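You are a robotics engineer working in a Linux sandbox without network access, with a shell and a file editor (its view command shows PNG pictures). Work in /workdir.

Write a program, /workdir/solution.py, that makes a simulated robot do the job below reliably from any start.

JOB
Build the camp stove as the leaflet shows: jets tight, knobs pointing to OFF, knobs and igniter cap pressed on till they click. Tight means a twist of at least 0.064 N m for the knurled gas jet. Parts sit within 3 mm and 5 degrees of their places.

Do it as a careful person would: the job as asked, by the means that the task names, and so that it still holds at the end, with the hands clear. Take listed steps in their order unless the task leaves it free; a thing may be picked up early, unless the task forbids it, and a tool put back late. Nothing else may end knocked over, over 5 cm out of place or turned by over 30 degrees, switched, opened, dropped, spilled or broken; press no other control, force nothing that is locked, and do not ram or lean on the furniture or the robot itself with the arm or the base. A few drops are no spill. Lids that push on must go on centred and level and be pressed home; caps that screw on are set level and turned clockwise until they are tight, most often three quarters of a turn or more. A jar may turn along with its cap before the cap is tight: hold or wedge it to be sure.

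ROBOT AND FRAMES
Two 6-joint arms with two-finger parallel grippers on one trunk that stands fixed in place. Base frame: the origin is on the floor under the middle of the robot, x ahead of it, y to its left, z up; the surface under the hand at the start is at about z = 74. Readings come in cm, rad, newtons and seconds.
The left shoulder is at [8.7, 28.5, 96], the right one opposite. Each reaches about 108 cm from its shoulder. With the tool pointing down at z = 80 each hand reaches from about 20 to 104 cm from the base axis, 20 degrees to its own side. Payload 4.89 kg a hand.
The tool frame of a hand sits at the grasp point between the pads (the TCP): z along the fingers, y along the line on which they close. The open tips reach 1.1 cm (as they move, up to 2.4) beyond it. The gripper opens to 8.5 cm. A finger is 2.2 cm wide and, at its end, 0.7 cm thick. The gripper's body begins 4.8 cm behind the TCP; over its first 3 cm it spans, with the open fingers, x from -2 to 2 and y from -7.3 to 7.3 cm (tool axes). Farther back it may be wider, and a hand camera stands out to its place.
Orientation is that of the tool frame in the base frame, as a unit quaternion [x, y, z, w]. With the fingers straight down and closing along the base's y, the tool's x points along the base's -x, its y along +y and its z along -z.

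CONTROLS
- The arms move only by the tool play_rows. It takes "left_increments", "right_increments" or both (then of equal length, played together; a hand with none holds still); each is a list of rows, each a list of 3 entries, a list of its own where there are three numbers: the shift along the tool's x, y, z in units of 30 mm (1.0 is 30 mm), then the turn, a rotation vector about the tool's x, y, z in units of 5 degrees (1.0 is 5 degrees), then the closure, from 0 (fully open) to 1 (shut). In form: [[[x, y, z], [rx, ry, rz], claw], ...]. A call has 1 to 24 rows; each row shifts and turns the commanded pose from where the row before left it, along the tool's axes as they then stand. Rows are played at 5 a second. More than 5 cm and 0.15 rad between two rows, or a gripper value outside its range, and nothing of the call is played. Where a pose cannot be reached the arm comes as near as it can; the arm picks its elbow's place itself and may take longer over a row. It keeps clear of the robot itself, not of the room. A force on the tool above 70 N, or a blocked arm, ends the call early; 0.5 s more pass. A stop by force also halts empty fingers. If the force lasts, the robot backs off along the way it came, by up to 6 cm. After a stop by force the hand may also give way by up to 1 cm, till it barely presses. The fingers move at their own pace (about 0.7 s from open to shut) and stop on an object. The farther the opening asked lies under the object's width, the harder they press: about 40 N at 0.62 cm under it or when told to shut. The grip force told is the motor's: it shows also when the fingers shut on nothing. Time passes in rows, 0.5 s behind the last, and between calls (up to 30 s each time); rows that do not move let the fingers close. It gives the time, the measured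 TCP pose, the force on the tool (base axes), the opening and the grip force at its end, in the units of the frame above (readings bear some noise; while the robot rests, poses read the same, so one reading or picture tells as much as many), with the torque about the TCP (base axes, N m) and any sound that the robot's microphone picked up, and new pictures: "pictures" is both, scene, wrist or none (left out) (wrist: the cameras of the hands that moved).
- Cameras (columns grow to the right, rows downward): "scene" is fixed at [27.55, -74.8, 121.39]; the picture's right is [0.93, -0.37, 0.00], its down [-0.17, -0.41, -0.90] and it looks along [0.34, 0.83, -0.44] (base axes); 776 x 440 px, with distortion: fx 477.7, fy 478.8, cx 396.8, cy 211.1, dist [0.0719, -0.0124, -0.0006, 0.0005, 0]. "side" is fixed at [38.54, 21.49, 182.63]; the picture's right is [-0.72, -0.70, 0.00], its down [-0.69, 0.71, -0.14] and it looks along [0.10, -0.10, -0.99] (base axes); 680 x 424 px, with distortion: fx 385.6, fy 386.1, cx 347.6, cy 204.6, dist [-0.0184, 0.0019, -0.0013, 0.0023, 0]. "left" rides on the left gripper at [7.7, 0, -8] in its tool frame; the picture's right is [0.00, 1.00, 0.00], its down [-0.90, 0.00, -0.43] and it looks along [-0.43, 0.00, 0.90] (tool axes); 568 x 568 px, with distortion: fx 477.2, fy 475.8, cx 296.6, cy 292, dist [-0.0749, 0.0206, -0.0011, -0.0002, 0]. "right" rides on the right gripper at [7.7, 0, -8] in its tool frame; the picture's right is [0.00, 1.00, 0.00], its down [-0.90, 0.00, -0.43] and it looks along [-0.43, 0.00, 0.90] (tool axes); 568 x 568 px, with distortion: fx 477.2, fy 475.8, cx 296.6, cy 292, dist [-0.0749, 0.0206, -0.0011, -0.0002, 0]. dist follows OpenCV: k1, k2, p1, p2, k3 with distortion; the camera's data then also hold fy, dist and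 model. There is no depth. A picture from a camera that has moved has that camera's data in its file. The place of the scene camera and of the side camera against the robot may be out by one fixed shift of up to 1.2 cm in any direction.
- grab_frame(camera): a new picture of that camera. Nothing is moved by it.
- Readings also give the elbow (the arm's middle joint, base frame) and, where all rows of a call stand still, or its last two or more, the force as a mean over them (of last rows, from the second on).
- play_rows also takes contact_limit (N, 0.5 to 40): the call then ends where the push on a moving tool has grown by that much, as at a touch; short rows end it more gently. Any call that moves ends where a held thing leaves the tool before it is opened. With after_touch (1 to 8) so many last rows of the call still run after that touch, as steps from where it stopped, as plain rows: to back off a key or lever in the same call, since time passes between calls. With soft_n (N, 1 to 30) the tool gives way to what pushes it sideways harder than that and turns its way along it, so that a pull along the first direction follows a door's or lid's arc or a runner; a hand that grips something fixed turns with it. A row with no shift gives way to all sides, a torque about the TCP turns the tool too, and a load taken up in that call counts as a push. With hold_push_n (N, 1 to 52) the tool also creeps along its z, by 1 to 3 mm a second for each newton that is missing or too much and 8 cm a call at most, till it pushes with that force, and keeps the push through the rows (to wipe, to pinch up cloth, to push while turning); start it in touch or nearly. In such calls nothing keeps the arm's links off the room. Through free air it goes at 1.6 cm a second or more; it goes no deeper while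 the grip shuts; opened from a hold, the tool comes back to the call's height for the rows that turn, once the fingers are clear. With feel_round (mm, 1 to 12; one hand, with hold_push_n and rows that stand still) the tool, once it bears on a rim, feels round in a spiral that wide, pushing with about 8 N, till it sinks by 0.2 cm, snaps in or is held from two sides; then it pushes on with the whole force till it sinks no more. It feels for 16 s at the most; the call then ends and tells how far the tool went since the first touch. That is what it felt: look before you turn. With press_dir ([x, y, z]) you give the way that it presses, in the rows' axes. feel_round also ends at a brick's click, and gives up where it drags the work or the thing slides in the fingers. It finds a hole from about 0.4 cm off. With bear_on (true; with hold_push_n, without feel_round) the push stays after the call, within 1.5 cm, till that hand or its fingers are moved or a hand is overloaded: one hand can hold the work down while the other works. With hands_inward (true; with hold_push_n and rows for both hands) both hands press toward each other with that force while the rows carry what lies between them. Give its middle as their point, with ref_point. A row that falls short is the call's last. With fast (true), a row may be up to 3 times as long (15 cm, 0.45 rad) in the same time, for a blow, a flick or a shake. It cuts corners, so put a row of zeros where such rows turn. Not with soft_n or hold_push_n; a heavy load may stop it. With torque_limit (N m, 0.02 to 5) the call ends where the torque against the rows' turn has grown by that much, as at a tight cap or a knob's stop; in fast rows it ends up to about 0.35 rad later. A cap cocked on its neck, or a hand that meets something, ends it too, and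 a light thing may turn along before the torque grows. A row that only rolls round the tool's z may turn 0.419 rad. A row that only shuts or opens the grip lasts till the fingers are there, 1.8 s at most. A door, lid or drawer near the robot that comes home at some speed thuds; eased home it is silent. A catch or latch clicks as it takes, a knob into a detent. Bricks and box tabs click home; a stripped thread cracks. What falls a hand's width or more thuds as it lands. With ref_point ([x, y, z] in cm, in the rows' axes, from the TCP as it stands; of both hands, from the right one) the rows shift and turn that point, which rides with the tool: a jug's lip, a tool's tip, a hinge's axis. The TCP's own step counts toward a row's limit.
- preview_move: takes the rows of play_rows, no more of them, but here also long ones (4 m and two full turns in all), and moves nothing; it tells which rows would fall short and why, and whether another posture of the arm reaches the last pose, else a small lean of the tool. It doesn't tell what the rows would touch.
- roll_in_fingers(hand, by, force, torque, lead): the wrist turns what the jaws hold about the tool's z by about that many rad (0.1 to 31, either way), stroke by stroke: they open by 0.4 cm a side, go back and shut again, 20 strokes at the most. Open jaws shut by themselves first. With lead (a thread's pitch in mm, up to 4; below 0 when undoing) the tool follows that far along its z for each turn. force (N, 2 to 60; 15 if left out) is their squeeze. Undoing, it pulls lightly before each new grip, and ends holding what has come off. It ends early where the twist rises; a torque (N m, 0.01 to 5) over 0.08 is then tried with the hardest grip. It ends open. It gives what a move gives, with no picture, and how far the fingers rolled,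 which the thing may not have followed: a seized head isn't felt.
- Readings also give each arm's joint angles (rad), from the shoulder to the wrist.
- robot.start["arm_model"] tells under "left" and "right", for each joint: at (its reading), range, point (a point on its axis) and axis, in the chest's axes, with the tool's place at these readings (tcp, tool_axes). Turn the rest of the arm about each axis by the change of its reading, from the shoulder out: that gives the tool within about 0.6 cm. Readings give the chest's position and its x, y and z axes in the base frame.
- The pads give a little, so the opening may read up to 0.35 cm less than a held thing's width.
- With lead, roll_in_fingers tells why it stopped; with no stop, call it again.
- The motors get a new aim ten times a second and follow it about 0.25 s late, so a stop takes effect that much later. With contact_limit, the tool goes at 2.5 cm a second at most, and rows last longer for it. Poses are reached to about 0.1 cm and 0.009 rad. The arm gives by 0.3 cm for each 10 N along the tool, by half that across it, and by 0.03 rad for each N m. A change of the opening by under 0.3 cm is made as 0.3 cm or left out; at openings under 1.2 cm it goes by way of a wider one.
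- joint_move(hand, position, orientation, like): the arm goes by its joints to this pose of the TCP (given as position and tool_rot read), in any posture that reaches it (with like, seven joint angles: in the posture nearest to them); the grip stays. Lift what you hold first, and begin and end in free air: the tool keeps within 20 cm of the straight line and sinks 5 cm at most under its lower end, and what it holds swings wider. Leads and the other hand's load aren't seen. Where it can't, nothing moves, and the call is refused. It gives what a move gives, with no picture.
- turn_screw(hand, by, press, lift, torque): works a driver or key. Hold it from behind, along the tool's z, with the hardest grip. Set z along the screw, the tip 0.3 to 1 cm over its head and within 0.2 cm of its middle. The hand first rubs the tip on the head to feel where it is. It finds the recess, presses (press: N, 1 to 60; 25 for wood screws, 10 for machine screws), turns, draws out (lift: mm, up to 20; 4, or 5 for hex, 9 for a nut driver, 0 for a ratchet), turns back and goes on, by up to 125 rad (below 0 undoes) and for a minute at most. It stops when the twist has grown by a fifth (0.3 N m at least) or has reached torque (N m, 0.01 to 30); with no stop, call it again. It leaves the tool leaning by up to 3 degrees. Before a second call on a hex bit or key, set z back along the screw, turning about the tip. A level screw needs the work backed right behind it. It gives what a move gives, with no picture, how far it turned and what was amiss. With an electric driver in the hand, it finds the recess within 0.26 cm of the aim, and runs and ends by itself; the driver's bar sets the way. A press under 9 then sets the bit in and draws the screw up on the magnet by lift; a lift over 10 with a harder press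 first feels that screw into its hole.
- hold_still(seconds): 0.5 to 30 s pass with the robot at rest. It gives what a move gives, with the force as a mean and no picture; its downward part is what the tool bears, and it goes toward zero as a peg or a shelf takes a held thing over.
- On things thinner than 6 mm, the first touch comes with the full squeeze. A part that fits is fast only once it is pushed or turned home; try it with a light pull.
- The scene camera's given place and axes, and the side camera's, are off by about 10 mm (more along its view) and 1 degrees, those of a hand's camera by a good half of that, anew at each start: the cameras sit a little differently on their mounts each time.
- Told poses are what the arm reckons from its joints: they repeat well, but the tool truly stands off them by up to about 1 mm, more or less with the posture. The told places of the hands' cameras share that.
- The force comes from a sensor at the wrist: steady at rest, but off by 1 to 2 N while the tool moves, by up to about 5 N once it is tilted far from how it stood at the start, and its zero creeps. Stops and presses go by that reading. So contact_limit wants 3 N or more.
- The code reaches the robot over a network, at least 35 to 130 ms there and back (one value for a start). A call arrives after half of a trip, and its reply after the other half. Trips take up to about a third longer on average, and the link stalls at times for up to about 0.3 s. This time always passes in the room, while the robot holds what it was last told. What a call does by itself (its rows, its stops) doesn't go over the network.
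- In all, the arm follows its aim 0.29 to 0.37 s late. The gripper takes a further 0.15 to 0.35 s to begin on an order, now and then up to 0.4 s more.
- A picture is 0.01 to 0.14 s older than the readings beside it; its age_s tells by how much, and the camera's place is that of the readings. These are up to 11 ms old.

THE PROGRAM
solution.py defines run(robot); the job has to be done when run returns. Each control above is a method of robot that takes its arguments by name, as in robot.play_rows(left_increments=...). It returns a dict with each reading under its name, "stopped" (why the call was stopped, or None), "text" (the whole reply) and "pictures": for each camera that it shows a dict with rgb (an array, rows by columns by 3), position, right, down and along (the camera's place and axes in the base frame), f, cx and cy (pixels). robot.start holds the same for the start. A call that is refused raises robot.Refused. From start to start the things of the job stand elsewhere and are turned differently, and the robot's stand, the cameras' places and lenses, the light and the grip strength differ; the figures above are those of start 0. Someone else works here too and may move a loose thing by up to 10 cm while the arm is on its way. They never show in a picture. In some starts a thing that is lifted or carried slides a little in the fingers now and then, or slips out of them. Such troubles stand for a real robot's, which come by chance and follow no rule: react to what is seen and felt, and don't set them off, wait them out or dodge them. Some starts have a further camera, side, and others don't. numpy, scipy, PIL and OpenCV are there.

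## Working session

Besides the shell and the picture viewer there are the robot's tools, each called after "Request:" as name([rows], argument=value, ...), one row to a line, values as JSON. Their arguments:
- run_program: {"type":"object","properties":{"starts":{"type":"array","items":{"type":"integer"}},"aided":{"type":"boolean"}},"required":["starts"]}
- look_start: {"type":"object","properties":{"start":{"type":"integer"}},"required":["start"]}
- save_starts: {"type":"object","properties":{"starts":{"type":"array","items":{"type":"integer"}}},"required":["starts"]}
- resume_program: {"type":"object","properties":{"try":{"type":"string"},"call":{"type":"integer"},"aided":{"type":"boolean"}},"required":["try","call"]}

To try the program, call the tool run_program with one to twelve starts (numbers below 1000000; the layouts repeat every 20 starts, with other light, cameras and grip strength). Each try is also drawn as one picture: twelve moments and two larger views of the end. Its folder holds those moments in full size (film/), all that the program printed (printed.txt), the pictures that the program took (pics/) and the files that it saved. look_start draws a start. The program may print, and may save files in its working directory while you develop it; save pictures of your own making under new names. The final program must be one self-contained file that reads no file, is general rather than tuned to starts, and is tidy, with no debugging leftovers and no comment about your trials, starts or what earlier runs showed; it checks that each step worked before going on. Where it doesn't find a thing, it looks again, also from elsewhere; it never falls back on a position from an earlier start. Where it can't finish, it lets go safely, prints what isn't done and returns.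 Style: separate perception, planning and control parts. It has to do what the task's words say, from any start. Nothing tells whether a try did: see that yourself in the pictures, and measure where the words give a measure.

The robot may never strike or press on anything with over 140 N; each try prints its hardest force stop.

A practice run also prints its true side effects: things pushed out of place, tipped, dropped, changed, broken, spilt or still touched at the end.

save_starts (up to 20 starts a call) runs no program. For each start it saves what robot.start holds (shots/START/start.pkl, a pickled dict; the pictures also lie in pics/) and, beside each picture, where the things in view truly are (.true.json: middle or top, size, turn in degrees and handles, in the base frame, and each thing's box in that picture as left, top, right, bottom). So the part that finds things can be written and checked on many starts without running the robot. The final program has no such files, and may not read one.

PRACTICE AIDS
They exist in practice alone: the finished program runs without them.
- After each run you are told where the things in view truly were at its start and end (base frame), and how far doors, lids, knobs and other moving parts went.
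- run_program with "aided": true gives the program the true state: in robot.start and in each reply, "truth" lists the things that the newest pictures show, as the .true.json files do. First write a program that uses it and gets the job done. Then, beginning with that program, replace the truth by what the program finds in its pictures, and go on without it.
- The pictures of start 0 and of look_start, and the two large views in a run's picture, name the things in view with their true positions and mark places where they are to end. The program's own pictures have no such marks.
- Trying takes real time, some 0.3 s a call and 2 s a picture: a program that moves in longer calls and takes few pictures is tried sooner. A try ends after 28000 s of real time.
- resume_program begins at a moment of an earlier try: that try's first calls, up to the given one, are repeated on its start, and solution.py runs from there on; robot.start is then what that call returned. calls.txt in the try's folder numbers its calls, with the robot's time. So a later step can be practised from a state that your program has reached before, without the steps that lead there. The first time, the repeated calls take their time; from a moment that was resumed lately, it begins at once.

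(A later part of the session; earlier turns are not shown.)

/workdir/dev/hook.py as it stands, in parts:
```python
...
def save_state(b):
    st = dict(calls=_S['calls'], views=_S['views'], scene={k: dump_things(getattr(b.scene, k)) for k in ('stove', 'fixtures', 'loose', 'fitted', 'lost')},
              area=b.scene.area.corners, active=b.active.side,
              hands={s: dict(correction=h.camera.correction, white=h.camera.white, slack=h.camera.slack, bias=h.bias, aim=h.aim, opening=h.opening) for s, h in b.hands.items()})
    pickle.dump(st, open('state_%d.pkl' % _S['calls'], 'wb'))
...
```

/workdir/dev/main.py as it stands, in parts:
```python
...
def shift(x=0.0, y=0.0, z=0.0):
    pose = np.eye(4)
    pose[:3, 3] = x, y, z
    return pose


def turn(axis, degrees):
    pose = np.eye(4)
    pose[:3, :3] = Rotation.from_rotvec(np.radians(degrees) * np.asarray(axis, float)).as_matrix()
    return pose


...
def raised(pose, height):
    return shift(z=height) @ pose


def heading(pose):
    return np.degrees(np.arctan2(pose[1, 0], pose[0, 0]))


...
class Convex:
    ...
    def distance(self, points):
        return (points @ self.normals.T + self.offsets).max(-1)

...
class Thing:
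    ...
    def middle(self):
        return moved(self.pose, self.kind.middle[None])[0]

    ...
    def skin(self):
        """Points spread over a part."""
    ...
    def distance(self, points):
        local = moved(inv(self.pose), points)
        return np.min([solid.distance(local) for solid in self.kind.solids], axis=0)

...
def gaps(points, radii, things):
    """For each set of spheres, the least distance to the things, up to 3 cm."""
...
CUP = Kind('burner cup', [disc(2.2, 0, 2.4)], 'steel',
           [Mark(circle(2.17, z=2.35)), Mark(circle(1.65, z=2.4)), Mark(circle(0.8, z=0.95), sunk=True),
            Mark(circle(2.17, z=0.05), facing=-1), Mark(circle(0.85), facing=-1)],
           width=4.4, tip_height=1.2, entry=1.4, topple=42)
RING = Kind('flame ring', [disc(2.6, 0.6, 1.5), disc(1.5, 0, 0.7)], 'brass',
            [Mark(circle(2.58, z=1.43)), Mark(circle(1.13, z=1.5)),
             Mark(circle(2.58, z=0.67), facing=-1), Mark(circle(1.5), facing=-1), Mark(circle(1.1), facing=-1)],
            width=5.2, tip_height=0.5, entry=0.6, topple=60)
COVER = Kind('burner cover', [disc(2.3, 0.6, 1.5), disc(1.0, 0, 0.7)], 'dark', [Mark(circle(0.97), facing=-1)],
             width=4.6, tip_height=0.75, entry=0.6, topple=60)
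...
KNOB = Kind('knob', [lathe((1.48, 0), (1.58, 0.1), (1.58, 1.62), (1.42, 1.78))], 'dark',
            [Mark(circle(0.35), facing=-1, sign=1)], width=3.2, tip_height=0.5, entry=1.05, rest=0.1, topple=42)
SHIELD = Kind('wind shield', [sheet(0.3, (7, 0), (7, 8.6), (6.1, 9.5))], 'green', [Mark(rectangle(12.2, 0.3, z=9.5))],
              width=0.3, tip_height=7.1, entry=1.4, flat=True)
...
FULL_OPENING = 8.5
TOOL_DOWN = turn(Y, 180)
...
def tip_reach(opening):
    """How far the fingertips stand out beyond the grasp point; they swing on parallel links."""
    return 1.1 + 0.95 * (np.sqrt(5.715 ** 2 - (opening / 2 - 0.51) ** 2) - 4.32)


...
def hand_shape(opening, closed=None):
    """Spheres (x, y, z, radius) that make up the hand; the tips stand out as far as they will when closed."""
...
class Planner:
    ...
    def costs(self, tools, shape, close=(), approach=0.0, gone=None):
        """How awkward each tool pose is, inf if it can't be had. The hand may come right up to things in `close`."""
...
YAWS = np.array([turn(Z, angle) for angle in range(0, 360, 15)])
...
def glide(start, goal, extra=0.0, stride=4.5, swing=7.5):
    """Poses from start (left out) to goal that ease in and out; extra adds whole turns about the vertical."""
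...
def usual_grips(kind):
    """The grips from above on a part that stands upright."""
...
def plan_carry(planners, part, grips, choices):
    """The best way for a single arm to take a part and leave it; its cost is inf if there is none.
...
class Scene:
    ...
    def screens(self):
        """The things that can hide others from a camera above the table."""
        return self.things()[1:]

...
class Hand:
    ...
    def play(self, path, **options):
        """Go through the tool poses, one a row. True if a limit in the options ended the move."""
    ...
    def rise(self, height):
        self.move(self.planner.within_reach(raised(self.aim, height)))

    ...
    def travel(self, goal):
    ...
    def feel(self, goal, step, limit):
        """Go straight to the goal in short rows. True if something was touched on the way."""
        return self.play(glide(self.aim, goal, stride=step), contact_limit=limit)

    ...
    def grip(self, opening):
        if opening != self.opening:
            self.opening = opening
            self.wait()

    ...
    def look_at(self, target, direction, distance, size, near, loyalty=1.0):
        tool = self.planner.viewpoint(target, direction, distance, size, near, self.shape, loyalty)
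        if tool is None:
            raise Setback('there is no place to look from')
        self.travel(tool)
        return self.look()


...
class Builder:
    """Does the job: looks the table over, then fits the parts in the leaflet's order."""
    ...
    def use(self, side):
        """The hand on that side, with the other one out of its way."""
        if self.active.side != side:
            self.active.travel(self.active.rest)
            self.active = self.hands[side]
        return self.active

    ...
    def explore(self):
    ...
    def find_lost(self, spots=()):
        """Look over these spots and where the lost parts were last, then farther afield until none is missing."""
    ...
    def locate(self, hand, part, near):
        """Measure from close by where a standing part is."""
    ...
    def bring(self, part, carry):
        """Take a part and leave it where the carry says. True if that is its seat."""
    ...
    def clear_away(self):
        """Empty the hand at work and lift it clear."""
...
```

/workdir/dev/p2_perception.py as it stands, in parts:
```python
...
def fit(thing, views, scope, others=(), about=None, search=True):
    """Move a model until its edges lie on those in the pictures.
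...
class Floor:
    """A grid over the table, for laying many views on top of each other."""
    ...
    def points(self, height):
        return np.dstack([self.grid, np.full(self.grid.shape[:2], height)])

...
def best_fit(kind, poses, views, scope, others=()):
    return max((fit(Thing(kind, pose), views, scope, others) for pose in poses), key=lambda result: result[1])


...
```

```bash
cd /workdir; cat dev/hook.py; cat dev/x_drop.py; cat dev/plancases.py; cat dev/build.sh; cat dev/ed.py; cat /tmp/t9.py; cat dev/lg.sh
```

```text
# ---------------------------------------------------------------- dev hook
import os, sys, time, pickle, traceback
np.set_printoptions(precision=2, suppress=True, linewidth=250)
_LOG = open('log.txt', 'w', buffering=1); _S = dict(calls=0, clock=0, views=0, depth=0, t0=time.time(), B=None, slip=None, rate=0.0, notes=[])
_KINDS = {k.name: k for k in list(globals().values()) if isinstance(k, Kind)}
_RNG = np.random.default_rng()
def log(*a): print('%4d %6.1f' % (_S['calls'], _S['clock']), ' ' * _S['depth'], *a, file=_LOG)
def p6(p): return np.r_[p[:3, 3], lean(p) if p[2, 2] > 0 else 180 - lean(p), heading(p)]
def q6(p): return np.r_[p[:3, 3], lean(p), heading(p)]
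def dump_things(ts): return [(t.kind.name, t.pose.copy()) for t in ts]
class Spy:
    def __init__(s, r): s.r, s.start, s.Refused = r, r.start, r.Refused
    def __getattr__(s, n):
        def f(**k):
            _S['calls'] += 1
            fake = False
            if n == 'play_rows' and _S['slip'] is not None:
                key = [q for q in k if q.endswith('increments')][0]; rows = k[key]
                if len(rows) > _S['slip']:
                    side = key.split('_')[0]; wide = float(np.clip(1 - (_S['B'].hands[side].width + 0.8) / 8.5, 0, 1))
                    k[key] = rows[:_S['slip']][-22:] + [[r[0], r[1], wide] for r in rows[_S['slip']:_S['slip'] + 2]] if _S['slip'] < 22 else rows[:22] + [[r[0], r[1], wide] for r in rows[22:]]
                    _S['slip'], fake = None, True
                else: _S['slip'] -= len(rows)
            rep = getattr(s.r, n)(**k); _S['clock'] = rep.get('clock', _S['clock'])
            if fake: rep = dict(rep, stopped='FAKE: the held thing left the tool'); _S['notes'].append('fake')
            if rep.get('stopped') and 'as much as was asked' not in rep['stopped']: log('STOP', rep['stopped'][:150])
            extra = [l for l in rep['text'].split('\n') if not l.startswith(('left', 'right', 'chest', 'clock', 'stopped')) and n != 'grab_frame']
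            if extra: log('TEXT', extra)
            _S['text'] = [l for l in rep['text'].split('\n') if not l.startswith(('left_', 'right_', 'chest', 'clock')) and 'joints allow' not in l]
            return rep
        return f
def wrap(owner, name, after=None, before=None):
    get = (lambda: owner[name]) if isinstance(owner, dict) else (lambda: getattr(owner, name))
    f = get()
    def g(*a, **k):
        if before: before(*a, **k)
        _S['depth'] += 1
        try: r = f(*a, **k)
        finally: _S['depth'] -= 1
        if after: after(r, *a, **k)
        return r
    owner.__setitem__(name, g) if isinstance(owner, dict) else setattr(owner, name, g)
def _look(v, h):
    _S['views'] += 1; v.id = _S['views']
    pickle.dump(dict(png=cv2.imencode('.png', v.raw)[1], matrix=v.matrix, dist=v.distortion, told=v.told, tool=v.tool, width=h.width, side=h.side,
                     correction=h.camera.correction, white=h.camera.white, things=dump_things(h.scene.things()),
                     held=dump_things([h.held]) if h.load else [], calls=_S['calls']), open('v%03d.pkl' % v.id, 'wb'))
wrap(Hand, 'look', _look)
def _ids(views): return 'v%d' % views[0].id + ('-%d' % views[-1].id if len(views) > 1 else '')
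def _fit(r, thing, views, scope, *a, **k):
    caller = sys._getframe(2)
    if isinstance(caller.f_locals.get('self'), Builder):
        about = a[1] if len(a) > 1 and a[1] is not None else thing.pose
        log('fit', caller.f_code.co_name, thing.kind.name.split()[-1], _ids(views), untwist(inv(about) @ r[0] @ inv(thing.pose) @ about), 'm%.2f' % r[1])
wrap(globals(), 'fit', _fit)
def _slot(r, thing, views, *a):
    caller = sys._getframe(2)
    if isinstance(caller.f_locals.get('self'), Builder): log('fit', caller.f_code.co_name, thing.kind.name.split()[-1], _ids(views), untwist(inv(upright(thing.pose)) @ r[0]), 'm%.2f' % r[1])
wrap(globals(), 'fit_in_slot', _slot)
wrap(globals(), 'calibrate', lambda r, c, v, s: log('calibrate', untwist(c.correction), None if r is None else p6(r)))
for _n in ('find_stove', 'find_leaflet', 'read_arrow'):
    wrap(globals(), _n, lambda r, *a, _n=_n, **k: log(_n, p6(r[0]), '%.2f' % r[1]))
wrap(globals(), 'find_rack', lambda r, *a, **k: log('find_rack', p6(r[0].pose), '%.2f' % r[2]))
wrap(globals(), 'find_standing', lambda r, *a, **k: log('standing', ' '.join('%s(%.1f,%.1f)%.2f' % (t.kind.name.split()[-1], *t.pose[:2, 3], m) for t, m in r[:14])))
wrap(globals(), 'find_anywhere', lambda r, kind, views, *a: log('ANYWHERE', kind.name, _ids(views), 'mid', r[0].middle, 'z', r[0].pose[:3, 2], 'y', r[0].pose[:3, 1], 'm%.2f' % r[1]))
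def _h(h): return '%.2f' % (h.held.pose[2, 3] - h.scene.stove_pose[2, 3]) if h.load else 'z%.2f' % h.pose[2, 3]
wrap(Hand, 'feel', lambda r, h, g, *a: r and log('touch', 'left %.2f' % norm(h.pose[:3, 3] - g[:3, 3]), 'h', _h(h), 'f', h.force))
wrap(Hand, 'feel_for_hole', lambda r, h: log('hole h', _h(h), 'at', (inv(h.scene.stove_pose) @ h.held.pose)[:3, 3]))
wrap(Hand, 'rub', lambda r, h, f, s: log('rub h', _h(h), 'f', h.force))
wrap(Hand, 'rebase', lambda r, h, o: log('rebase', h.side, o))
wrap(Hand, 'mean_twist', lambda r, h, n: log('twist %.3f' % r if n < 5 else 'TIGHT? %.3f' % r, n, _h(h), 'w', h.width))
wrap(Hand, 'follow', lambda r, h, p: r or log('ASTRAY', p6(p[-1]), p6(h.pose), _S['text']))
wrap(Planner, 'swing', lambda r, *a: log('swing', r, a[-1]))
def _bring(b, part, c):
    log('bring', c.side, 'usual' if c.grips.usual else 'ODD w%.1f' % c.grips.width, 'from', p6(c.source @ c.grasp), 'to', p6(c.goal @ c.grasp), 'cost %.1f' % c.cost,
        '' if seated(Thing(part.kind, c.goal), b.goal) else 'STOPOVER %s' % q6(c.goal))
wrap(Builder, 'bring', None, _bring)
def _closed(r, h, part, c):
    if _RNG.random() < _S['rate'] and not seated(part, _S['B'].goal): _S['slip'] = int(_RNG.integers(3, 26))
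wrap(Hand, 'close_on', _closed)
def _noslip(*a, **k): _S['slip'] = None
wrap(Hand, 'release', None, _noslip)
wrap(Hand, 'feel', None, lambda h, g, *a: _noslip() if g[2, 3] < h.aim[2, 3] else None)
wrap(Builder, 'press_home', lambda r, b, h, *a: log('pressed', h.force, h.heard))
wrap(Builder, 'park', None, lambda b, h: log('PARK'))
wrap(Builder, 'put_by', None, lambda b, h, g: log('PUT_BY', q6(g)))
wrap(Builder, 'misfits', lambda r, b: log('MISFITS', [(p.kind.name, e) for p, e in r.items()]))
wrap(Builder, 'look_around', lambda r, b, s, *a: log('around', s, _ids(r)))
wrap(Scene, 'lose', None, lambda s, p: log('LOSE', p.kind.name, q6(p.pose)))
_init = Setback.__init__
def _setback(s, *a): _init(s, *a); log('SETBACK', *a, [f.name for f in traceback.extract_stack()[:-1] if f.name not in ('g', 'f')][-4:])
Setback.__init__ = _setback
def save_state(b):
    st = dict(calls=_S['calls'], views=_S['views'], scene={k: dump_things(getattr(b.scene, k)) for k in ('stove', 'fixtures', 'loose', 'fitted', 'lost')},
              area=b.scene.area.corners, active=b.active.side,
              hands={s: dict(correction=h.camera.correction, white=h.camera.white, slack=h.camera.slack, bias=h.bias, aim=h.aim, opening=h.opening) for s, h in b.hands.items()})
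    pickle.dump(st, open('state_%d.pkl' % _S['calls'], 'wb'))
def _attempt(b, count, action, *a):
    if not b.active.load: save_state(b)
    log('=====', a[0].name if a else action.__name__, len(a[1]) if a else '', 'try', count, 'real %.0f' % (time.time() - _S['t0']))
wrap(Builder, 'attempt', lambda r, b, count, action, *a: b.trouble and _S['notes'].append('%s@%d:%s' % (a[0].name.split()[-1] if a else 'check', _S['calls'], str(b.trouble)[:40])), _attempt)
wrap(Builder, '__init__', lambda r, b, robot: _S.update(B=b))
_run = run
def run(robot):
    try:
        _run(Spy(robot))
        if _S.get('linger'):
            for _ in range(4): robot.hold_still(seconds=30)
            print('later', [(p.kind.name, e) for p, e in _S['B'].misfits().items()]); _S['B'].withdraw()
    except Exception: log(traceback.format_exc()); print(traceback.format_exc()[-600:])
    log('end real %.0f cpu %.0f' % (time.time() - _S['t0'], time.process_time()))
    print('clock %.0f' % _S['clock'], '; '.join(_S['notes'])[:700])
_S['rate'] = 0.25; _S['linger'] = True
"""Drop cases as (name, scene things, part pose) for testing rescue plans offline -> /workdir/dev/plancases.pkl"""
from cases import *
import os,mock
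F='/workdir/dev/plancases.pkl'
def make():
    out=[]; C=cases(); R={}
    for f in ('/tmp/r0.pkl','/tmp/r1.pkl'): R.update(pickle.load(open(f,'rb')))
    for i,(r,kind,ids,at) in enumerate(C):
        if i in R and R[i][1]>.4:
            n=int(r.split('start')[1]); sc=mock.scene_for(n); v=vw(r,ids[0]); S=sc['stove'][0].pose
            order=[k for k,_ in STEPS]; j=order.index(kind)
            seen=[t for t in v.things if t.kind in order]
            loose=[p for p in sc['loose'] if any(t.kind is p.kind and norm(t.middle-p.middle)<2 for t in seen)]
            fitted=[t for t in seen if t.pose[2,3]>78.5]
            out.append(('%d:%d'%(n,i),n,dict(stove=sc['stove'],fixtures=sc['fixtures'],loose=loose,fitted=fitted),Thing(kind,R[i][0])))
    return [(a,n,{k:[(t.kind.name,t.pose) for t in v] for k,v in s.items()},(p.kind.name,p.pose)) for a,n,s,p in out]
def add(run,call):
    L=pickle.load(open(F,'rb')); d=pickle.load(open(f'/workdir/runs/{run}/state_{call}.pkl','rb')); sc=dict(d['scene']); lost=sc.pop('lost')
    L.append(('%s@%d'%(run,call),int(run.split('start')[1]),sc,lost[0])); pickle.dump(L,open(F,'wb'))
def load(case):
    name,n,sc,(k,p)=case; B=Builder(mock.Fake(n%20)); S=B.scene
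    vars(S).update({a:[Thing(KINDS[x],y) for x,y in b] for a,b in sc.items()})
    part=Thing(KINDS[k],p); S.settle(part)
    pts=np.vstack([moved(t.pose,t.kind.corners) for t in S.stove+S.racks]); x0=pts[:,0].min()
    S.area=Convex([(x,y,74+z) for x in (x0-13,pts[:,0].max()) for y in (pts[:,1].min()-4,pts[:,1].max()+4) for z in (-9,9)])
    S.loose.append(part); goal=S.stove_pose@(S.empty(part.kind,dict(STEPS)[part.kind]) or dict(STEPS)[part.kind])[0]
    return B,part,goal
def all_cases(): return pickle.load(open(F,'rb'))
def describe(part): return '%s mid %s lean %.0f ny %.2f'%(part.kind.name.split()[-1],part.middle.round(1),lean(part.pose),abs(part.pose[2,1]))
if __name__=='__main__':
    if sys.argv[1]=='make': pickle.dump(make(),open(F,'wb'))
    elif sys.argv[1]=='add': add(sys.argv[2],int(sys.argv[3]))
    else:
        L=all_cases(); a=sys.argv[1]; sel=range(len(L))[int(a[1])::2] if a[0]=='h' else map(int,sys.argv[1:])
        for i in sel:
            B,part,goal=load(L[i]); t=time.time()
            c=plan_usual(B.planners,part,goal) if B.scene.stands(part) else Carry(np.inf)
            if c.side: continue
            c=plan_rescue(B.planners,part,goal)
            print(i,L[i][0],describe(part),'|',c.side and '%s w%.1f c%.1f %s'%(c.side,c.grips.width,c.cost,'direct' if seated(Thing(part.kind,c.goal),goal) else 'lean %.0f ny %.1f z %.1f'%(lean(c.goal),abs(c.goal[2,1]),Thing(part.kind,c.goal).middle[2])),'%.0fs'%(time.time()-t),flush=True)
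cd /workdir/dev; cat p1_geometry.py p2_perception.py $(ls p3_planning.py p4_control.py 2>/dev/null) > main.py
if [ "$1" = final ]; then cp main.py ../solution.py; elif [ -n "$1" ]; then cat main.py hook.py $([ "$1" = dev ] || echo $1) > ../solution.py; fi
class Ed:
    def __init__(s,f): s.f='/workdir/dev/'+[n for n in ('p1_geometry.py','p2_perception.py','p3_planning.py','p4_control.py','hook.py') if n.startswith(f)][0]; s.s=open(s.f).read()
    def rep(s,a,b):
        assert s.s.count(a)==1,(s.s.count(a),a)
        s.s=s.s.replace(a,b); s.save()
    def cut(s,a,b,new=''):
        assert s.s.count(a)==1,(s.s.count(a),a)
        i=s.s.index(a); j=s.s.index(b,i); s.s=s.s[:i]+new+s.s[j:]; s.save()
    def save(s): open(s.f,'w').write(s.s)
import sys; sys.path.insert(0,'/workdir/dev')
from off import *
import mock
def find_table(views, level, others):
    floor = Floor(0.25, (24, 70), (-45, 45))
    points = floor.points(level)
    total, count = np.zeros((2,) + points.shape[:2])
    for view in views:
        seen = view.sees(points.reshape(-1, 3), others, 0.5).reshape(total.shape)
        light = np.log(view.sample('rgb', view.project(points)).mean(2) + 10)
        total += seen * np.clip(gaussian_filter1d(light, 2, axis=0, order=1), -0.05, 0.05)
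        count += seen
    steps = total / np.maximum(count, 1)
    lines = list(itertools.product(np.arange(26, 66, 0.25), np.arange(-12, 12.1, 0.5)))
    ys = floor.grid[0, :, 1]
    scores = [steps[np.clip(((x - ys * np.tan(np.radians(yaw)) - 24) / floor.cell).round().astype(int), 0, len(steps) - 1), np.arange(len(ys))].mean() for x, yaw in lines]
    x, yaw = lines[np.argmax(scores)]
    second=max(s for s,l in zip(scores,lines) if abs(l[0]-x)>5)
    return shift(x, 0, level) @ turn(Z, yaw), max(scores)/.05, second/.05, steps
ims=[]
for n in range(12):
    cams,S=pickle.load(open(f'/tmp/sv{n}.pkl','rb')); A=[pk(f'/workdir/runs/010_start{n}/sv_{h}{i}.pkl',cams[h]) for h in 'lr' for i in range(4)]
    sc=mock.scene_for(n); oth=sc['stove']+sc['fixtures']+sc['loose']; t=time.time()
    P,m,m2,st=find_table(A,74,oth); print(n,P[0,3],heading(P).round(1),'%.2f %.2f'%(m,m2),'nearest part %.1f'%min(t.pose[0,3] for t in sc['loose']),'stove %.1f'%sc['stove'][0].pose[0,3],round(time.time()-t,1))
    ims.append(cv2.cvtColor((st*2500+128).astype(np.uint8),cv2.COLOR_GRAY2BGR))
grid(ims,4)
# usage: lg.sh LOG [from-call] [to-call]
awk -v a=${2:-0} -v b=${3:-99999} '!/^ *[0-9]+ / || ($1>=a && $1<=b)' $1 | grep -v -E "swing|twist|fit set_on|rebase|calibrate|find_|standing" | sed -e 's/  */ /g' -e 's/stopped in row [0-9]* //' -e 's/; the commanded.*//' -e 's/-\?0\. /0 /g' -e 's/\( 0\)\{3,\} *\]/]/' -e 's/^ *\([0-9]*\) [0-9.]* /\1 /' | cut -c1-170
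```

```bash
cd /workdir; cat dev/mock.py; cat dev/off.py; ls runs; ls /tmp/*.pkl /tmp/*.py
```

```text
"""Kinematic stand-in for the robot: real survey pictures for explore, perception stubbed afterwards."""
import sys,os,pickle,time,traceback; sys.path.insert(0,'/workdir/dev')
import main; from main import *
np.set_printoptions(precision=2,suppress=True,linewidth=200)
class Fake:
    Refused=KeyError
    def __init__(s,n):
        s.n=n; s.start=pickle.load(open(f'/workdir/shots/{n}/start.pkl','rb')); s.T={}; s.w={}; s.rows=0; s.calls=0; s.pics=0; s.B=None; s.spin=0; s.want=None
        for h in ('left','right'):
            s.T[h]=shift(*s.start[h+'_position'])@TOOL_DOWN; s.w[h]=8.5
    def rep(s,stop=None,heard=''):
        r=dict(stopped=stop,text='',heard=heard)
        for h in s.T:
            r.update({h+'_position':list(s.T[h][:3,3]),h+'_tool_rot':Rotation.from_matrix(s.T[h][:3,:3]).as_quat(),h+'_gripper_width':s.w[h],h+'_ft_force':[0,0,0],h+'_moment':[0,0,.15*(s.spin>1400 and s.w[h]<1.5)]})
        return r
    def play_rows(s,**k):
        s.calls+=1; h='left' if 'left_increments' in k else 'right'; rows=k[h+'_increments']; assert 0<len(rows)<=24; s.rows+=len(rows)
        H=s.B.hands[h]; callers=[f.name for f in traceback.extract_stack()]
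        for a,b,c in rows:
            assert norm(a)*3<5 and np.radians(norm(b)*5)<.15,(a,b)
            s.T[h]=s.T[h]@twist(np.r_[np.array(a)*3,np.array(b)*5]); w=8.5*(1-c)
            res=H.planner.kinematics.solve(s.T[h][None])[0][0]
            if res<-.3: print('   out of reach',res,callers[-6:-1])
            if 'close_on' in callers: w=s.want
            elif H.load: w=max(w,H.grips.width)
            s.w[h]=w
            if 'torque_limit' in k:
                s.spin+=abs(b[2])*5
                if s.spin>1400: return s.rep("row's line")
            if 'contact_limit' in k and 'press_home' in callers and moved(s.T[h],hand_shape(0)[:,:3])[:,2].min()<78.8+1.75: return s.rep("row's line",'snap')
            if 'contact_limit' in k and 'calibrate_hand' in callers and moved(s.T[h],hand_shape(0)[:,:3])[:,2].min()<78.8: return s.rep("row's line")
            if 'contact_limit' in k and 'set_on' in callers and (s.T[h]@H.load.pose)[2,3]<s.B.goal[2,3] and s.B.scene.stove[0].distance(s.T[h][None,:3,3]*(1,1,0)+77*Z)[0]<0: return s.rep("row's line")
        return s.rep()
    def grab_frame(s,camera):
        s.pics+=1; return dict(pictures={camera:s.start['pictures'][camera]})
K={k.name:k for k in vars(main).values() if isinstance(k,Kind)}
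def scene_for(n):
    return {k:[Thing(K[a],b) for a,b in v] for k,v in pickle.load(open(f'/tmp/scene{n}.pkl','rb')).items()}
def stub():
    main.fit=lambda t,*a,**k:(t.pose,.5); main.calibrate=lambda c,v,s:s
    main.read_arrow=lambda p,*a:(p@turn(Z,np.random.uniform(0,360) if sys._getframe(1).f_code.co_name=='locate' else 0),.8)
    co=Hand.close_on
    def close_on(h,part,carry): h.robot.want=carry.grips.width; h.robot.spin=0; return co(h,part,carry)
    Hand.close_on=close_on
    def init(s,*a): Exception.__init__(s,*a); print('   SETBACK',*a,[f.name for f in traceback.extract_stack()[:-1]][-5:])
    Setback.__init__=init
    Builder.search=lambda b,lost,v,c:(b.scene.lost.remove(lost),b.scene.loose.append(lost))
def builder(n):
    sc=scene_for(n); F=Fake(n); B=F.B=Builder(F)
    for hand in B.hands.values(): hand.rise(hand.rest[2,3]-hand.aim[2,3]); hand.move(hand.rest)
    for s in B.hands: B.survey(s)
    vars(B.scene).update(sc); B.scene.mark_area()
    return F,B
if __name__=='__main__':
    stub()
    for n in map(int,sys.argv[1:]):
        t=time.time(); F,B=builder(n)
        try:
            B.calibrate_hand('right',[],True); B.calibrate_hand('left',[],False)
        except Setback as e: print('cal',e)
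        for h in B.hands.values(): h.rebase(-h.bias)
        print(n,'explored',F.rows,F.calls,round(time.time()-t))
        B.explore=lambda:0
        br=B.bring
        def bring(part,c):
            if not c.grips.usual or c.cost>6: print('   ',part.kind.name,c.side,c.grips.usual,'%.1f'%c.cost,seated(Thing(part.kind,c.goal),B.goal))
            return br(part,c)
        B.bring=bring
        try: B.build()
        except Impasse as e: print('IMPASSE',e)
        B.withdraw()
        print(n,'rows',F.rows,'calls',F.calls,'pics',F.pics,'sim',round(F.rows/5+F.calls*.6),'cpu',round(time.time()-t))
import sys,pickle,json,glob,time; sys.path.insert(0,'/workdir/dev')
from main import *
np.set_printoptions(precision=2,suppress=True,linewidth=200)
def pk(f,cam,w=8.5):
    d=pickle.load(open(f,'rb')); T=shift(*d['p']); T[:3,:3]=d['R']; return View(d['pic'],cam,T,w)
def truth(s): return json.load(open(glob.glob(f'/workdir/shots/{s%20}/pics/*side.true.json')[0]))['things']
def draw(view,things,others=(),scale=1,crop=None,gain=1.):
    im=cv2.resize(np.clip(view.raw[...,::-1]*gain,0,255).astype(np.uint8),None,fx=scale,fy=scale,interpolation=cv2.INTER_CUBIC)
    for t in things:
        e=expected_edges(t,view,[o for o in others if o is not t])
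        for p in e.pixels: cv2.circle(im,tuple(np.round(((p+.5)*scale-.5)*8).astype(int)),6,(255,0,255),-1,cv2.LINE_AA,3)
    if crop:
        c=((view.project(things[0].middle[None])[0]+.5)*scale); im=cv2.getRectSubPix(im,(crop,crop),(float(round(c[0])),float(round(c[1]))))
    return im
def grid(ims,cols,f='/tmp/g.png'):
    ims=list(ims); h=max(i.shape[0] for i in ims); w=max(i.shape[1] for i in ims)
    ims=[cv2.copyMakeBorder(i,0,h-i.shape[0],0,w-i.shape[1],cv2.BORDER_CONSTANT) for i in ims]
    while len(ims)%cols: ims.append(ims[0]*0)
    cv2.imwrite(f,np.vstack([np.hstack(ims[i:i+cols]) for i in range(0,len(ims),cols)]))
import main as _m
KINDS={k.name:k for k in vars(_m).values() if isinstance(k,Kind)}
def vw(run,i):
    d=pickle.load(open(f'/workdir/runs/{run}/v{i:03d}.pkl','rb')); c=Camera(); c.correction,c.white,c.slack=d['correction'],d['white'],.15
    M=d['matrix']; T=d['told']
    v=View(dict(rgb=cv2.imdecode(d['png'],1),f=M[0,0],fy=M[1,1],cx=M[0,2],cy=M[1,2],dist=d['dist'],right=T[:3,0],down=T[:3,1],along=T[:3,2],position=T[:3,3]),c,d['tool'],d['width'])
    v.things=[Thing(KINDS[a],b) for a,b in d['things'][1:] if a in KINDS]; v.held=[Thing(KINDS[a],b) for a,b in d['held']]; v.id=i
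    return v
def near(v,kind,p=None):
    p=v.tool[:3,3] if p is None else p
    return min((t for t in v.things if t.kind is kind),key=lambda t:norm(t.middle-p))
002_start0
003_start0
004_start0
005_start0
006_start0
007_start0
008_start0
009_start0
010_start0
010_start1
010_start10
010_start11
010_start2
010_start3
010_start4
010_start5
010_start6
010_start7
010_start8
010_start9
011_start0
011_start1
011_start2
011_start3
012_start3
012_start4
012_start5
012_start6
013_start10
013_start7
013_start8
013_start9
014_start12
014_start13
014_start14
014_start15
015_start13
016_start16
016_start17
016_start18
016_start19
/tmp/a.py
/tmp/b.py
/tmp/cams0.pkl
/tmp/d7.py
/tmp/fa.py
/tmp/mk.py
/tmp/mk2.py
/tmp/p3_draft.py
/tmp/p4_draft.py
/tmp/r0.pkl
/tmp/r1.pkl
/tmp/scene0.pkl
/tmp/scene1.pkl
/tmp/scene10.pkl
/tmp/scene11.pkl
/tmp/scene2.pkl
/tmp/scene3.pkl
/tmp/scene4.pkl
/tmp/scene5.pkl
/tmp/scene6.pkl
/tmp/scene7.pkl
/tmp/scene8.pkl
/tmp/scene9.pkl
/tmp/show7.py
/tmp/sv0.pkl
/tmp/sv1.pkl
/tmp/sv10.pkl
/tmp/sv11.pkl
/tmp/sv2.pkl
/tmp/sv3.pkl
/tmp/sv4.pkl
/tmp/sv5.pkl
/tmp/sv6.pkl
/tmp/sv7.pkl
/tmp/sv8.pkl
/tmp/sv9.pkl
/tmp/t1.py
/tmp/t2.py
/tmp/t3.py
/tmp/t4.py
/tmp/t5.py
/tmp/t6.py
/tmp/t7.py
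/tmp/t8.py
/tmp/t9.py
```

```bash
cd /workdir; cat > dev/x3.py <<'EOF'
def drag(b, hand, top, way, press, opening=0, yaw=0):
    hand.grip(opening)
    tools = shift(*top) @ YAWS @ TOOL_DOWN @ shift(z=-tip_reach(opening))
    if opening: tools = np.array([shift(*top) @ turn(Z, yaw + a) @ TOOL_DOWN @ shift(z=-tip_reach(opening)) for a in (0, 180)])
    c = hand.planner.costs(raised(tools, 1.0), hand_shape(opening))
    hand.travel(raised(tools[c.argmin()], 3)); f0 = hand.force
    hand.feel(raised(hand.aim, -4), 0.2, 3)
    hand.play([raised(hand.aim, -press / 28)] * 3); f1 = hand.force - f0
    path = glide(hand.aim, shift(*way) @ hand.aim, stride=0.4)
    hand.play(path[:len(path) // 2]); f2 = hand.force - f0
    hand.play(path[len(path) // 2:]); f3 = hand.force - f0
    hand.rise(4)
    return f1, f2, f3
def _run(robot):
    b = Builder(robot); b.explore(); sc = b.scene; save_state(b)
    for kind in (COVER, RING, KNOB, CUP):
        part = min((p for p in sc.loose if p.kind is kind), key=lambda p: p.middle[0])
        hand = b.use('left' if part.middle[1] > 0 else 'right')
        ways = [2.5 * y[:3, 0] for y in YAWS]
        way = max(ways, key=lambda w: gaps((part.skin() + w)[None], 0.0, [t for t in sc.screens() if t is not part])[0] + 0.01 * w[0])
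        old = part.middle
        f = drag(b, hand, old + Z * kind.high[2] / 2, way, 4)
        hand.grip(FULL_OPENING)
        v = [hand.look_at(old + way / 2, -Z, 18, 4, hand.aim, 0.3)]
        pose, m = best_fit(kind, [shift(*way * s) @ part.pose for s in (0, .5, 1)], v, (1.2, 1.2, 0, 0, 0, 0), [t for t in sc.screens() if t is not part]); part.pose = pose
        print(kind.name, 'way', way, 'went', part.middle - old, 'm%.2f' % m, *f)
    part = [p for p in sc.loose if p.kind is SHIELD][0]
    pts = Floor(2.0, (45, 75), (-55, 55)).points(sc.level).reshape(-1, 3)
    room = np.min([t.distance(pts + Z) for t in sc.screens()], axis=0); spot = pts[room.argmax()]; print('spot', spot, room.max())
    goals = shift(*spot + 0.1 * Z) @ YAWS @ shift(0, 4) @ turn(X, 25)
    c = plan_carry(b.planners, part, usual_grips(SHIELD), [(goals, 0.0)]); b.goal = sc.stove_pose
    hand = b.use(c.side); hand.grip(2.3); b.locate(hand, part, c.source @ c.grasp)
    c = plan_carry([hand.planner], part, usual_grips(SHIELD), [(goals, 0.0)])
    b.bring(part, c); b.clear_away(); b.find_lost(); part = sc.loose[-1]; print('flat', part.middle, part.pose[:3, 1]); save_state(b)
    for press, opening in ((4, 0), (8, 5), (2, 5)):
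        hand = b.use('left' if part.middle[1] > 0 else 'right'); old = part.middle; way = np.array([-2.5 if press != 8 else 2.5, 0, 0])
        f = drag(b, hand, old + 0.15 * Z, way, press, opening, heading(part.pose) + 90)
        hand.grip(FULL_OPENING)
        v = [hand.look_at(old + way / 2, -Z, 26, 9, hand.aim, 0.3)]
        pose, m = max((fit(Thing(SHIELD, shift(*way * s) @ part.pose), v, (1.2, 0, 1.2, 0, 10, 0), [t for t in sc.screens() if t is not part], shift(*way * s) @ part.centred) for s in (0, .5, 1)), key=lambda r: r[1]); part.pose = pose
        print('shield', press, opening, 'went', part.middle - old, 'm%.2f' % m, *f)
EOF
sh dev/build.sh x3.py
```

```text
(no output)
```

Request:
run_program(starts=[1,3])

```text
start 1: the program ran to its end; ended at 388 s after 181 calls; force stops 0; side effects: st shield3 on the floor; picture: runs/017_start1/film.png
truly, at the start (base frame, cm): stove case middle [67.6, 0.2, 77.1], turned -88.0 degrees; wind shield middle [81.5, -28.1, 79.2], turned -11.0 degrees; wind shield middle [80.9, -31.7, 79.2], turned -11.0 degrees; wind shield middle [80.2, -35.2, 79.2], turned -11.0 degrees; wind shield middle [79.6, -38.7, 79.2], turned -11.0 degrees; long pot bar middle [76.9, 34.7, 77.7], turned 1.0 degrees; short pot bar middle [77.0, 31.1, 77.7], turned 1.0 degrees; burner cup middle [78.8, 44.0, 75.2], turned -5.0 degrees; flame ring middle [51.5, 5.5, 74.7], turned -40.0 degrees; burner cover middle [63.8, 41.6, 74.7], turned -64.0 degrees; long pot bar middle [77.0, 27.5, 77.7], turned 1.0 degrees; short pot bar middle [77.0, 23.9, 77.7], turned 1.0 degrees; burner cup middle [64.5, -34.6, 75.2], turned 152.0 degrees; flame ring middle [61.9, -26.0, 74.7], turned 73.0 degrees; burner cover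 middle [54.2, -42.8, 74.7], turned -3.0 degrees; knurled gas jet middle [85.1, -0.5, 74.7], turned -50.0 degrees
truly, at the end (base frame, cm): stove case middle [67.6, 0.2, 77.1], turned -88.0 degrees; wind shield middle [81.5, -28.1, 79.2], turned -11.0 degrees; wind shield middle [80.9, -31.7, 79.2], turned -11.0 degrees; wind shield middle [80.2, -35.2, 79.2], turned -11.0 degrees; wind shield middle [40.3, 53.3, 0.1], turned 89.0 degrees; long pot bar middle [76.9, 34.7, 77.7], turned 1.0 degrees; short pot bar middle [77.0, 31.1, 77.7], turned 1.0 degrees; burner cup middle [78.8, 44.0, 75.2], turned -5.0 degrees; flame ring middle [51.5, 8.1, 74.7], turned -40.0 degrees; burner cover middle [63.8, 41.6, 74.7], turned -64.0 degrees; long pot bar middle [77.0, 27.5, 77.7], turned 1.0 degrees; short pot bar middle [77.0, 23.9, 77.7], turned 1.0 degrees; burner cup middle [66.7, -33.9, 75.2], turned 154.0 degrees; flame ring middle [61.9, -26.0, 74.7], turned 73.0 degrees; burner cover middle [56.7, -42.8, 74.7], turned -3.0 degrees; knurled gas jet middle [85.1, -0.5, 74.7], turned -50.0 degrees
burner cover way [2.5 0.  0. ] went [ 2.47 -0.07  0.  ] m0.78 [-0.32 -0.07  3.06] [-2.1 -1.1  5.6] [-1.4 -0.4  3. ]
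flame ring way [0.  2.5 0. ] went [0.08 2.6  0.  ] m0.58 [-0.47  0.08  2.12] [ 1.2 -1.   2.2] [ 0.2 -1.1  2.6]
knob way [2.5 0.  0. ] went [2.48 0.01 0.  ] m0.69 [-1.04 -0.22  4.75] [-2.8  0.2  6. ] [-0.7  0.5  2.1]
burner cup way [2.41 0.65 0.  ] went [2.13 0.71 0.  ] m0.65 [ 0.11 -0.01  0.2 ] [-0.2  0.2 -0.4] [-0.1 -0.1  0.2]
spot [45. 53. 74.] 19.654682832164276
flat [94.99 12.03 77.94] [-0.19 -0.17  0.97]
Traceback (most recent call last):
  File "solution.py", line 2167, in run
    _run(Spy(robot))
    ~~~~^^^^^^^^^^^^
  File "solution.py", line 2210, in _run
    f = drag(b, hand, old + 0.15 * Z, way, press, opening, heading(part.pose) + 90)
  File "solution.py", line 2179, in drag
    hand.travel(raised(tools[c.argmin()], 3)); f0 = hand.force
    ~~~~~~~~~~~^^^^^^^^^^^^^^^^^^^^^^^^^^^^^^
  File "solution.py", line 1449, in travel
    raise Setback('there is no clear way')
<run_path>.Setback: there is no clear way

clock 388

start 3: the program ran to its end; ended at 348 s after 168 calls; force stops 0; side effects: none; picture: runs/017_start3/film.png
truly, at the start (base frame, cm): stove case middle [61.3, -0.5, 77.1], turned -88.0 degrees; wind shield middle [68.1, -29.1, 79.2], turned 29.0 degrees; wind shield middle [69.8, -32.2, 79.2], turned 29.0 degrees; wind shield middle [71.5, -35.4, 79.2], turned 29.0 degrees; wind shield middle [73.2, -38.6, 79.2], turned 29.0 degrees; long pot bar middle [68.6, 39.3, 77.7], turned 8.0 degrees; short pot bar middle [69.1, 35.7, 77.7], turned 8.0 degrees; burner cup middle [79.6, -3.7, 75.2], turned -157.0 degrees; flame ring middle [48.4, 23.4, 74.7], turned 174.0 degrees; burner cover middle [47.6, 34.9, 74.7], turned 154.0 degrees; long pot bar middle [69.6, 32.1, 77.7], turned 8.0 degrees; short pot bar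 middle [70.1, 28.5, 77.7], turned 8.0 degrees; burner cup middle [45.7, -21.2, 75.2], turned 164.0 degrees; flame ring middle [46.9, -30.4, 74.7], turned 61.0 degrees; burner cover middle [53.7, -40.4, 74.7], turned -12.0 degrees; knurled gas jet middle [57.0, 32.1, 74.7], turned -98.0 degrees
truly, at the end (base frame, cm): stove case middle [61.3, -0.5, 77.1], turned -88.0 degrees; wind shield middle [42.8, 52.7, 74.1], turned 69.0 degrees; wind shield middle [69.8, -32.2, 79.2], turned 29.0 degrees; wind shield middle [71.5, -35.4, 79.2], turned 29.0 degrees; wind shield middle [73.2, -38.6, 79.2], turned 29.0 degrees; long pot bar middle [68.6, 39.3, 77.7], turned 8.0 degrees; short pot bar middle [69.1, 35.7, 77.7], turned 8.0 degrees; burner cup middle [79.6, -3.7, 75.2], turned -157.0 degrees; flame ring middle [48.4, 23.4, 74.7], turned 174.0 degrees; burner cover middle [50.0, 35.0, 74.7], turned 154.0 degrees; long pot bar middle [69.6, 32.1, 77.7], turned 8.0 degrees; short pot bar middle [70.1, 28.5, 77.7], turned 8.0 degrees; burner cup middle [47.7, -22.4, 75.2], turned 169.0 degrees; flame ring middle [49.4, -30.5, 74.7], turned 61.0 degrees; burner cover middle [53.7, -40.4, 74.7], turned -12.0 degrees; knurled gas jet middle [57.0, 32.1, 74.7], turned -98.0 degrees
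burner cover way [2.5 0.  0. ] went [2.49 0.12 0.  ] m0.79 [-0.43  0.38  2.69] [-2.3  0.6  2.5] [-3.6 -0.8  5.9]
flame ring way [2.5 0.  0. ] went [ 2.47 -0.07  0.  ] m0.61 [-0.27 -0.13  2.79] [-1.6 -0.3  3.2] [-1.5  0.6  2. ]
knob way [2.5 0.  0. ] went [ 2.56 -0.    0.  ] m0.71 [-0.2  -0.11  3.42] [-1.1  0.1  2.8] [-1.5 -0.3  3.9]
burner cup way [ 2.17 -1.25  0.  ] went [ 1.95 -1.27  0.  ] m0.64 [-0.41 -0.2   0.15] [-1.1  0.3  0.6] [-1.1  0.   0.3]
spot [45. 53. 74.] 14.914983103390373
flat [45.06 52.69 74.15] [-0.  0. -1.]
shield 4 0 went [-2.22  0.03 -0.  ] m0.54 [-1.34 -0.28  3.75] [ 0.9 -0.5  1.4] [ 1.  -0.4  2.8]
shield 8 5 went [ 2.3  -0.04  0.  ] m0.56 [-0.88 -0.43  7.01] [-3.6 -0.6  9.5] [-3.5 -0.6  8.7]
shield 2 5 went [-2.22  0.04 -0.  ] m0.53 [ 0.09 -0.13  2.26] [ 1.  -0.1  3.1] [ 0.9 -0.5  2.8]
clock 348
```

```bash
cd /workdir; sh dev/lg.sh runs/017_start1/log.txt | grep -E "ANYWHERE|around" ; cat dev/v.py
```

```text
128 around [43.19 53.51 77. ] v28-32
128 ANYWHERE wind shield v28-32 mid [22.63 36.77 87.74] z [0.76 0.41 0.5 ] y [-0.65 0.45 0.62] m0.14
138 around [47.53 43.17 77. ] v33-37
138 ANYWHERE wind shield v33-37 mid [67.94 21.86 79.17] z [ 0.01 -0.55 -0.84] y [-0.03 0.84 -0.55] m0.23
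149 around [75.53 43.17 77. ] v38-42
149 ANYWHERE wind shield v38-42 mid [76.79 21.96 78.61] z [0.01 0.57 0.82] y [-0.01 0.82 -0.57] m0.32
160 around [76.79 21.96 78.61] v43-47
160 ANYWHERE wind shield v43-47 mid [69.86 19.66 83.37] z [-0.03 0.1 0.99] y [-0.04 0.99 -0.1 ] m0.30
170 around [47.53 15.17 77. ] v48-52
170 ANYWHERE wind shield v48-52 mid [67.72 17.96 83.19] z [-0.01 -0.1 0.99] y [-0.04 0.99 0.1 ] m0.33
180 around [67.72 17.96 83.19] v53-57
180 ANYWHERE wind shield v53-57 mid [94.99 12.03 77.94] z [-0.97 0.2 -0.15] y [-0.19 -0.17 0.97] m0.41
import sys; sys.path.insert(0,'/workdir/dev')
from off import *
# usage: v.py scale cols run:id[:n] ...   (n = no overlay)
ims=[]
for a in sys.argv[3:]:
    r,i,*o=a.split(':'); r=r if '_' in r else r.replace('/','_start'); v=vw(r,int(i)); T=[t for t in v.things+v.held if t.kind not in (PINS,CASE)]
    im=draw(v,[] if o else [t for t in T if edges_in_sight(t,[v],[])],v.things+v.held,scale=float(sys.argv[1]),gain=1.2); cv2.putText(im,a,(2,14),0,.5,(0,255,255)); ims.append(im)
grid(ims,int(sys.argv[2]))
```

```bash
cd /workdir; python dev/v.py 0.7 3 017/1:53 017/1:54 017/1:55 017/1:56 017/1:57 017/1:43
```

```text
(no output)
```

View /tmp/g.png

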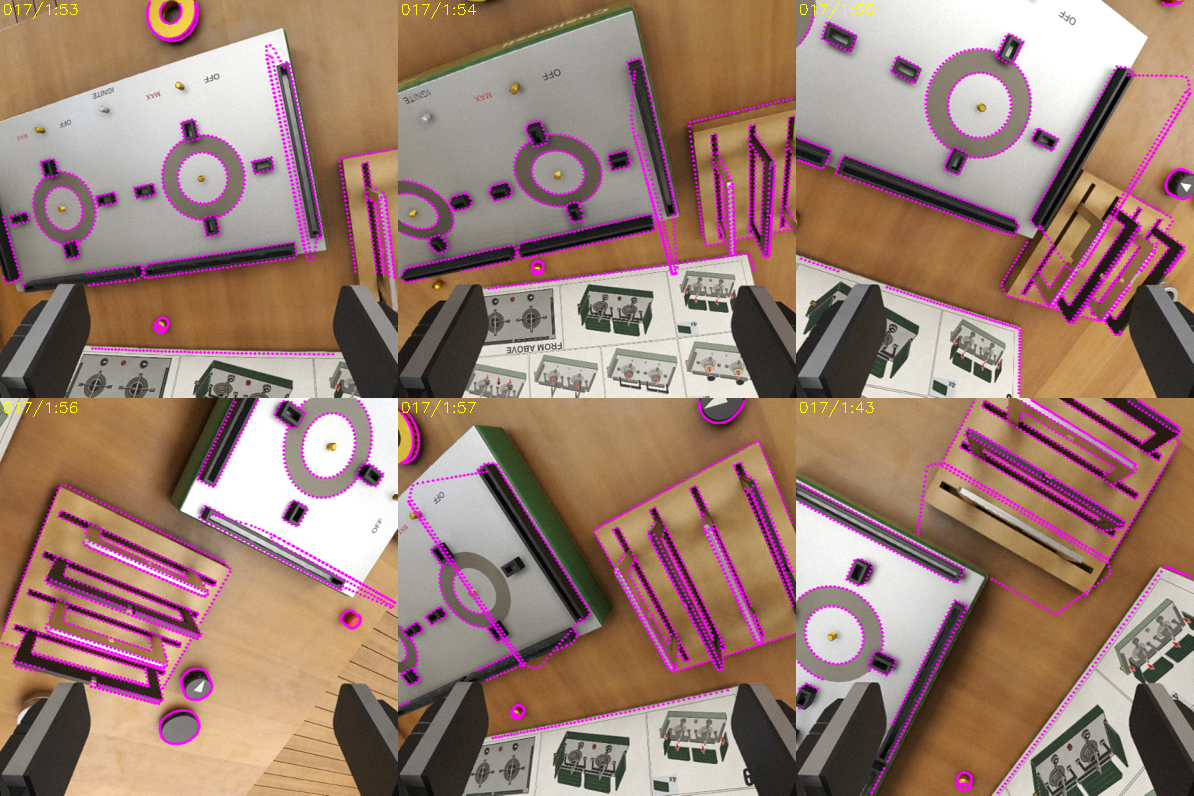

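```bash
cd /workdir; cat dev/cases.py; cat /tmp/t7.py
```

```text
from off import *
import re
def cases(runs=('013_start7','013_start8','013_start9','013_start10')):
    out=[]
    for r in runs:
        for l in open(f'/workdir/runs/{r}/log.txt'):
            if 'CASE' in l:
                k,ids,at=eval(l.split('CASE')[1])
                if ids: out.append((r,KINDS[k],ids,np.array(at)))
    return out
import sys; sys.path.insert(0,'/workdir/dev')
from cases import *
C=cases(); sel=[int(a) for a in sys.argv[2:]] or range(len(C)); out=sys.argv[1]
import os
R=pickle.load(open('/tmp/known.pkl','rb')) if os.path.exists('/tmp/known.pkl') else {}
def context(i):
    r,kind,ids,at=C[i]; V=[vw(r,j) for j in ids]
    others=V[0].things+[Thing(C[j][1],p) for j,(p,m) in R.items() if j<i and C[j][0]==r and m>.4]
    likely=[]
    if kind.flat:
        for rack in [t for t in others if t.kind in RACKS and kind in RACKS[t.kind]]:
            rack.pose=fit(rack,V,(1,1,0,0,0,3),others)[0]
            for t in others:
                if t.kind.flat and rack.distance(t.pose[None,:3,3]+.3*Z)[0]<0: t.pose=fit(t,V,(.6,.05,0,5,0,0),others)[0]
            likely+=[rack.pose@s for s in SLOTS]
    S=[t for t in others if t.kind is CASE][0].pose
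    likely+=[S@s for s in dict(STEPS)[kind]]
    return V,others,likely
if __name__=='__main__':
  for i in sel:
    r,kind,ids,at=C[i]; t=time.time(); V,others,likely=context(i)
    p,m=find_anywhere(kind,V,np.r_[at[:2],74],likely,others); R[i]=(p.pose,m)
    print(i,kind.name.split()[-1],'%.2f'%m,p.middle.round(1),'%.0f'%lean(p.pose),'%.0fs'%(time.time()-t),flush=True)
    pickle.dump({j:R[j] for j in sel if j in R},open(out,'wb'))
```

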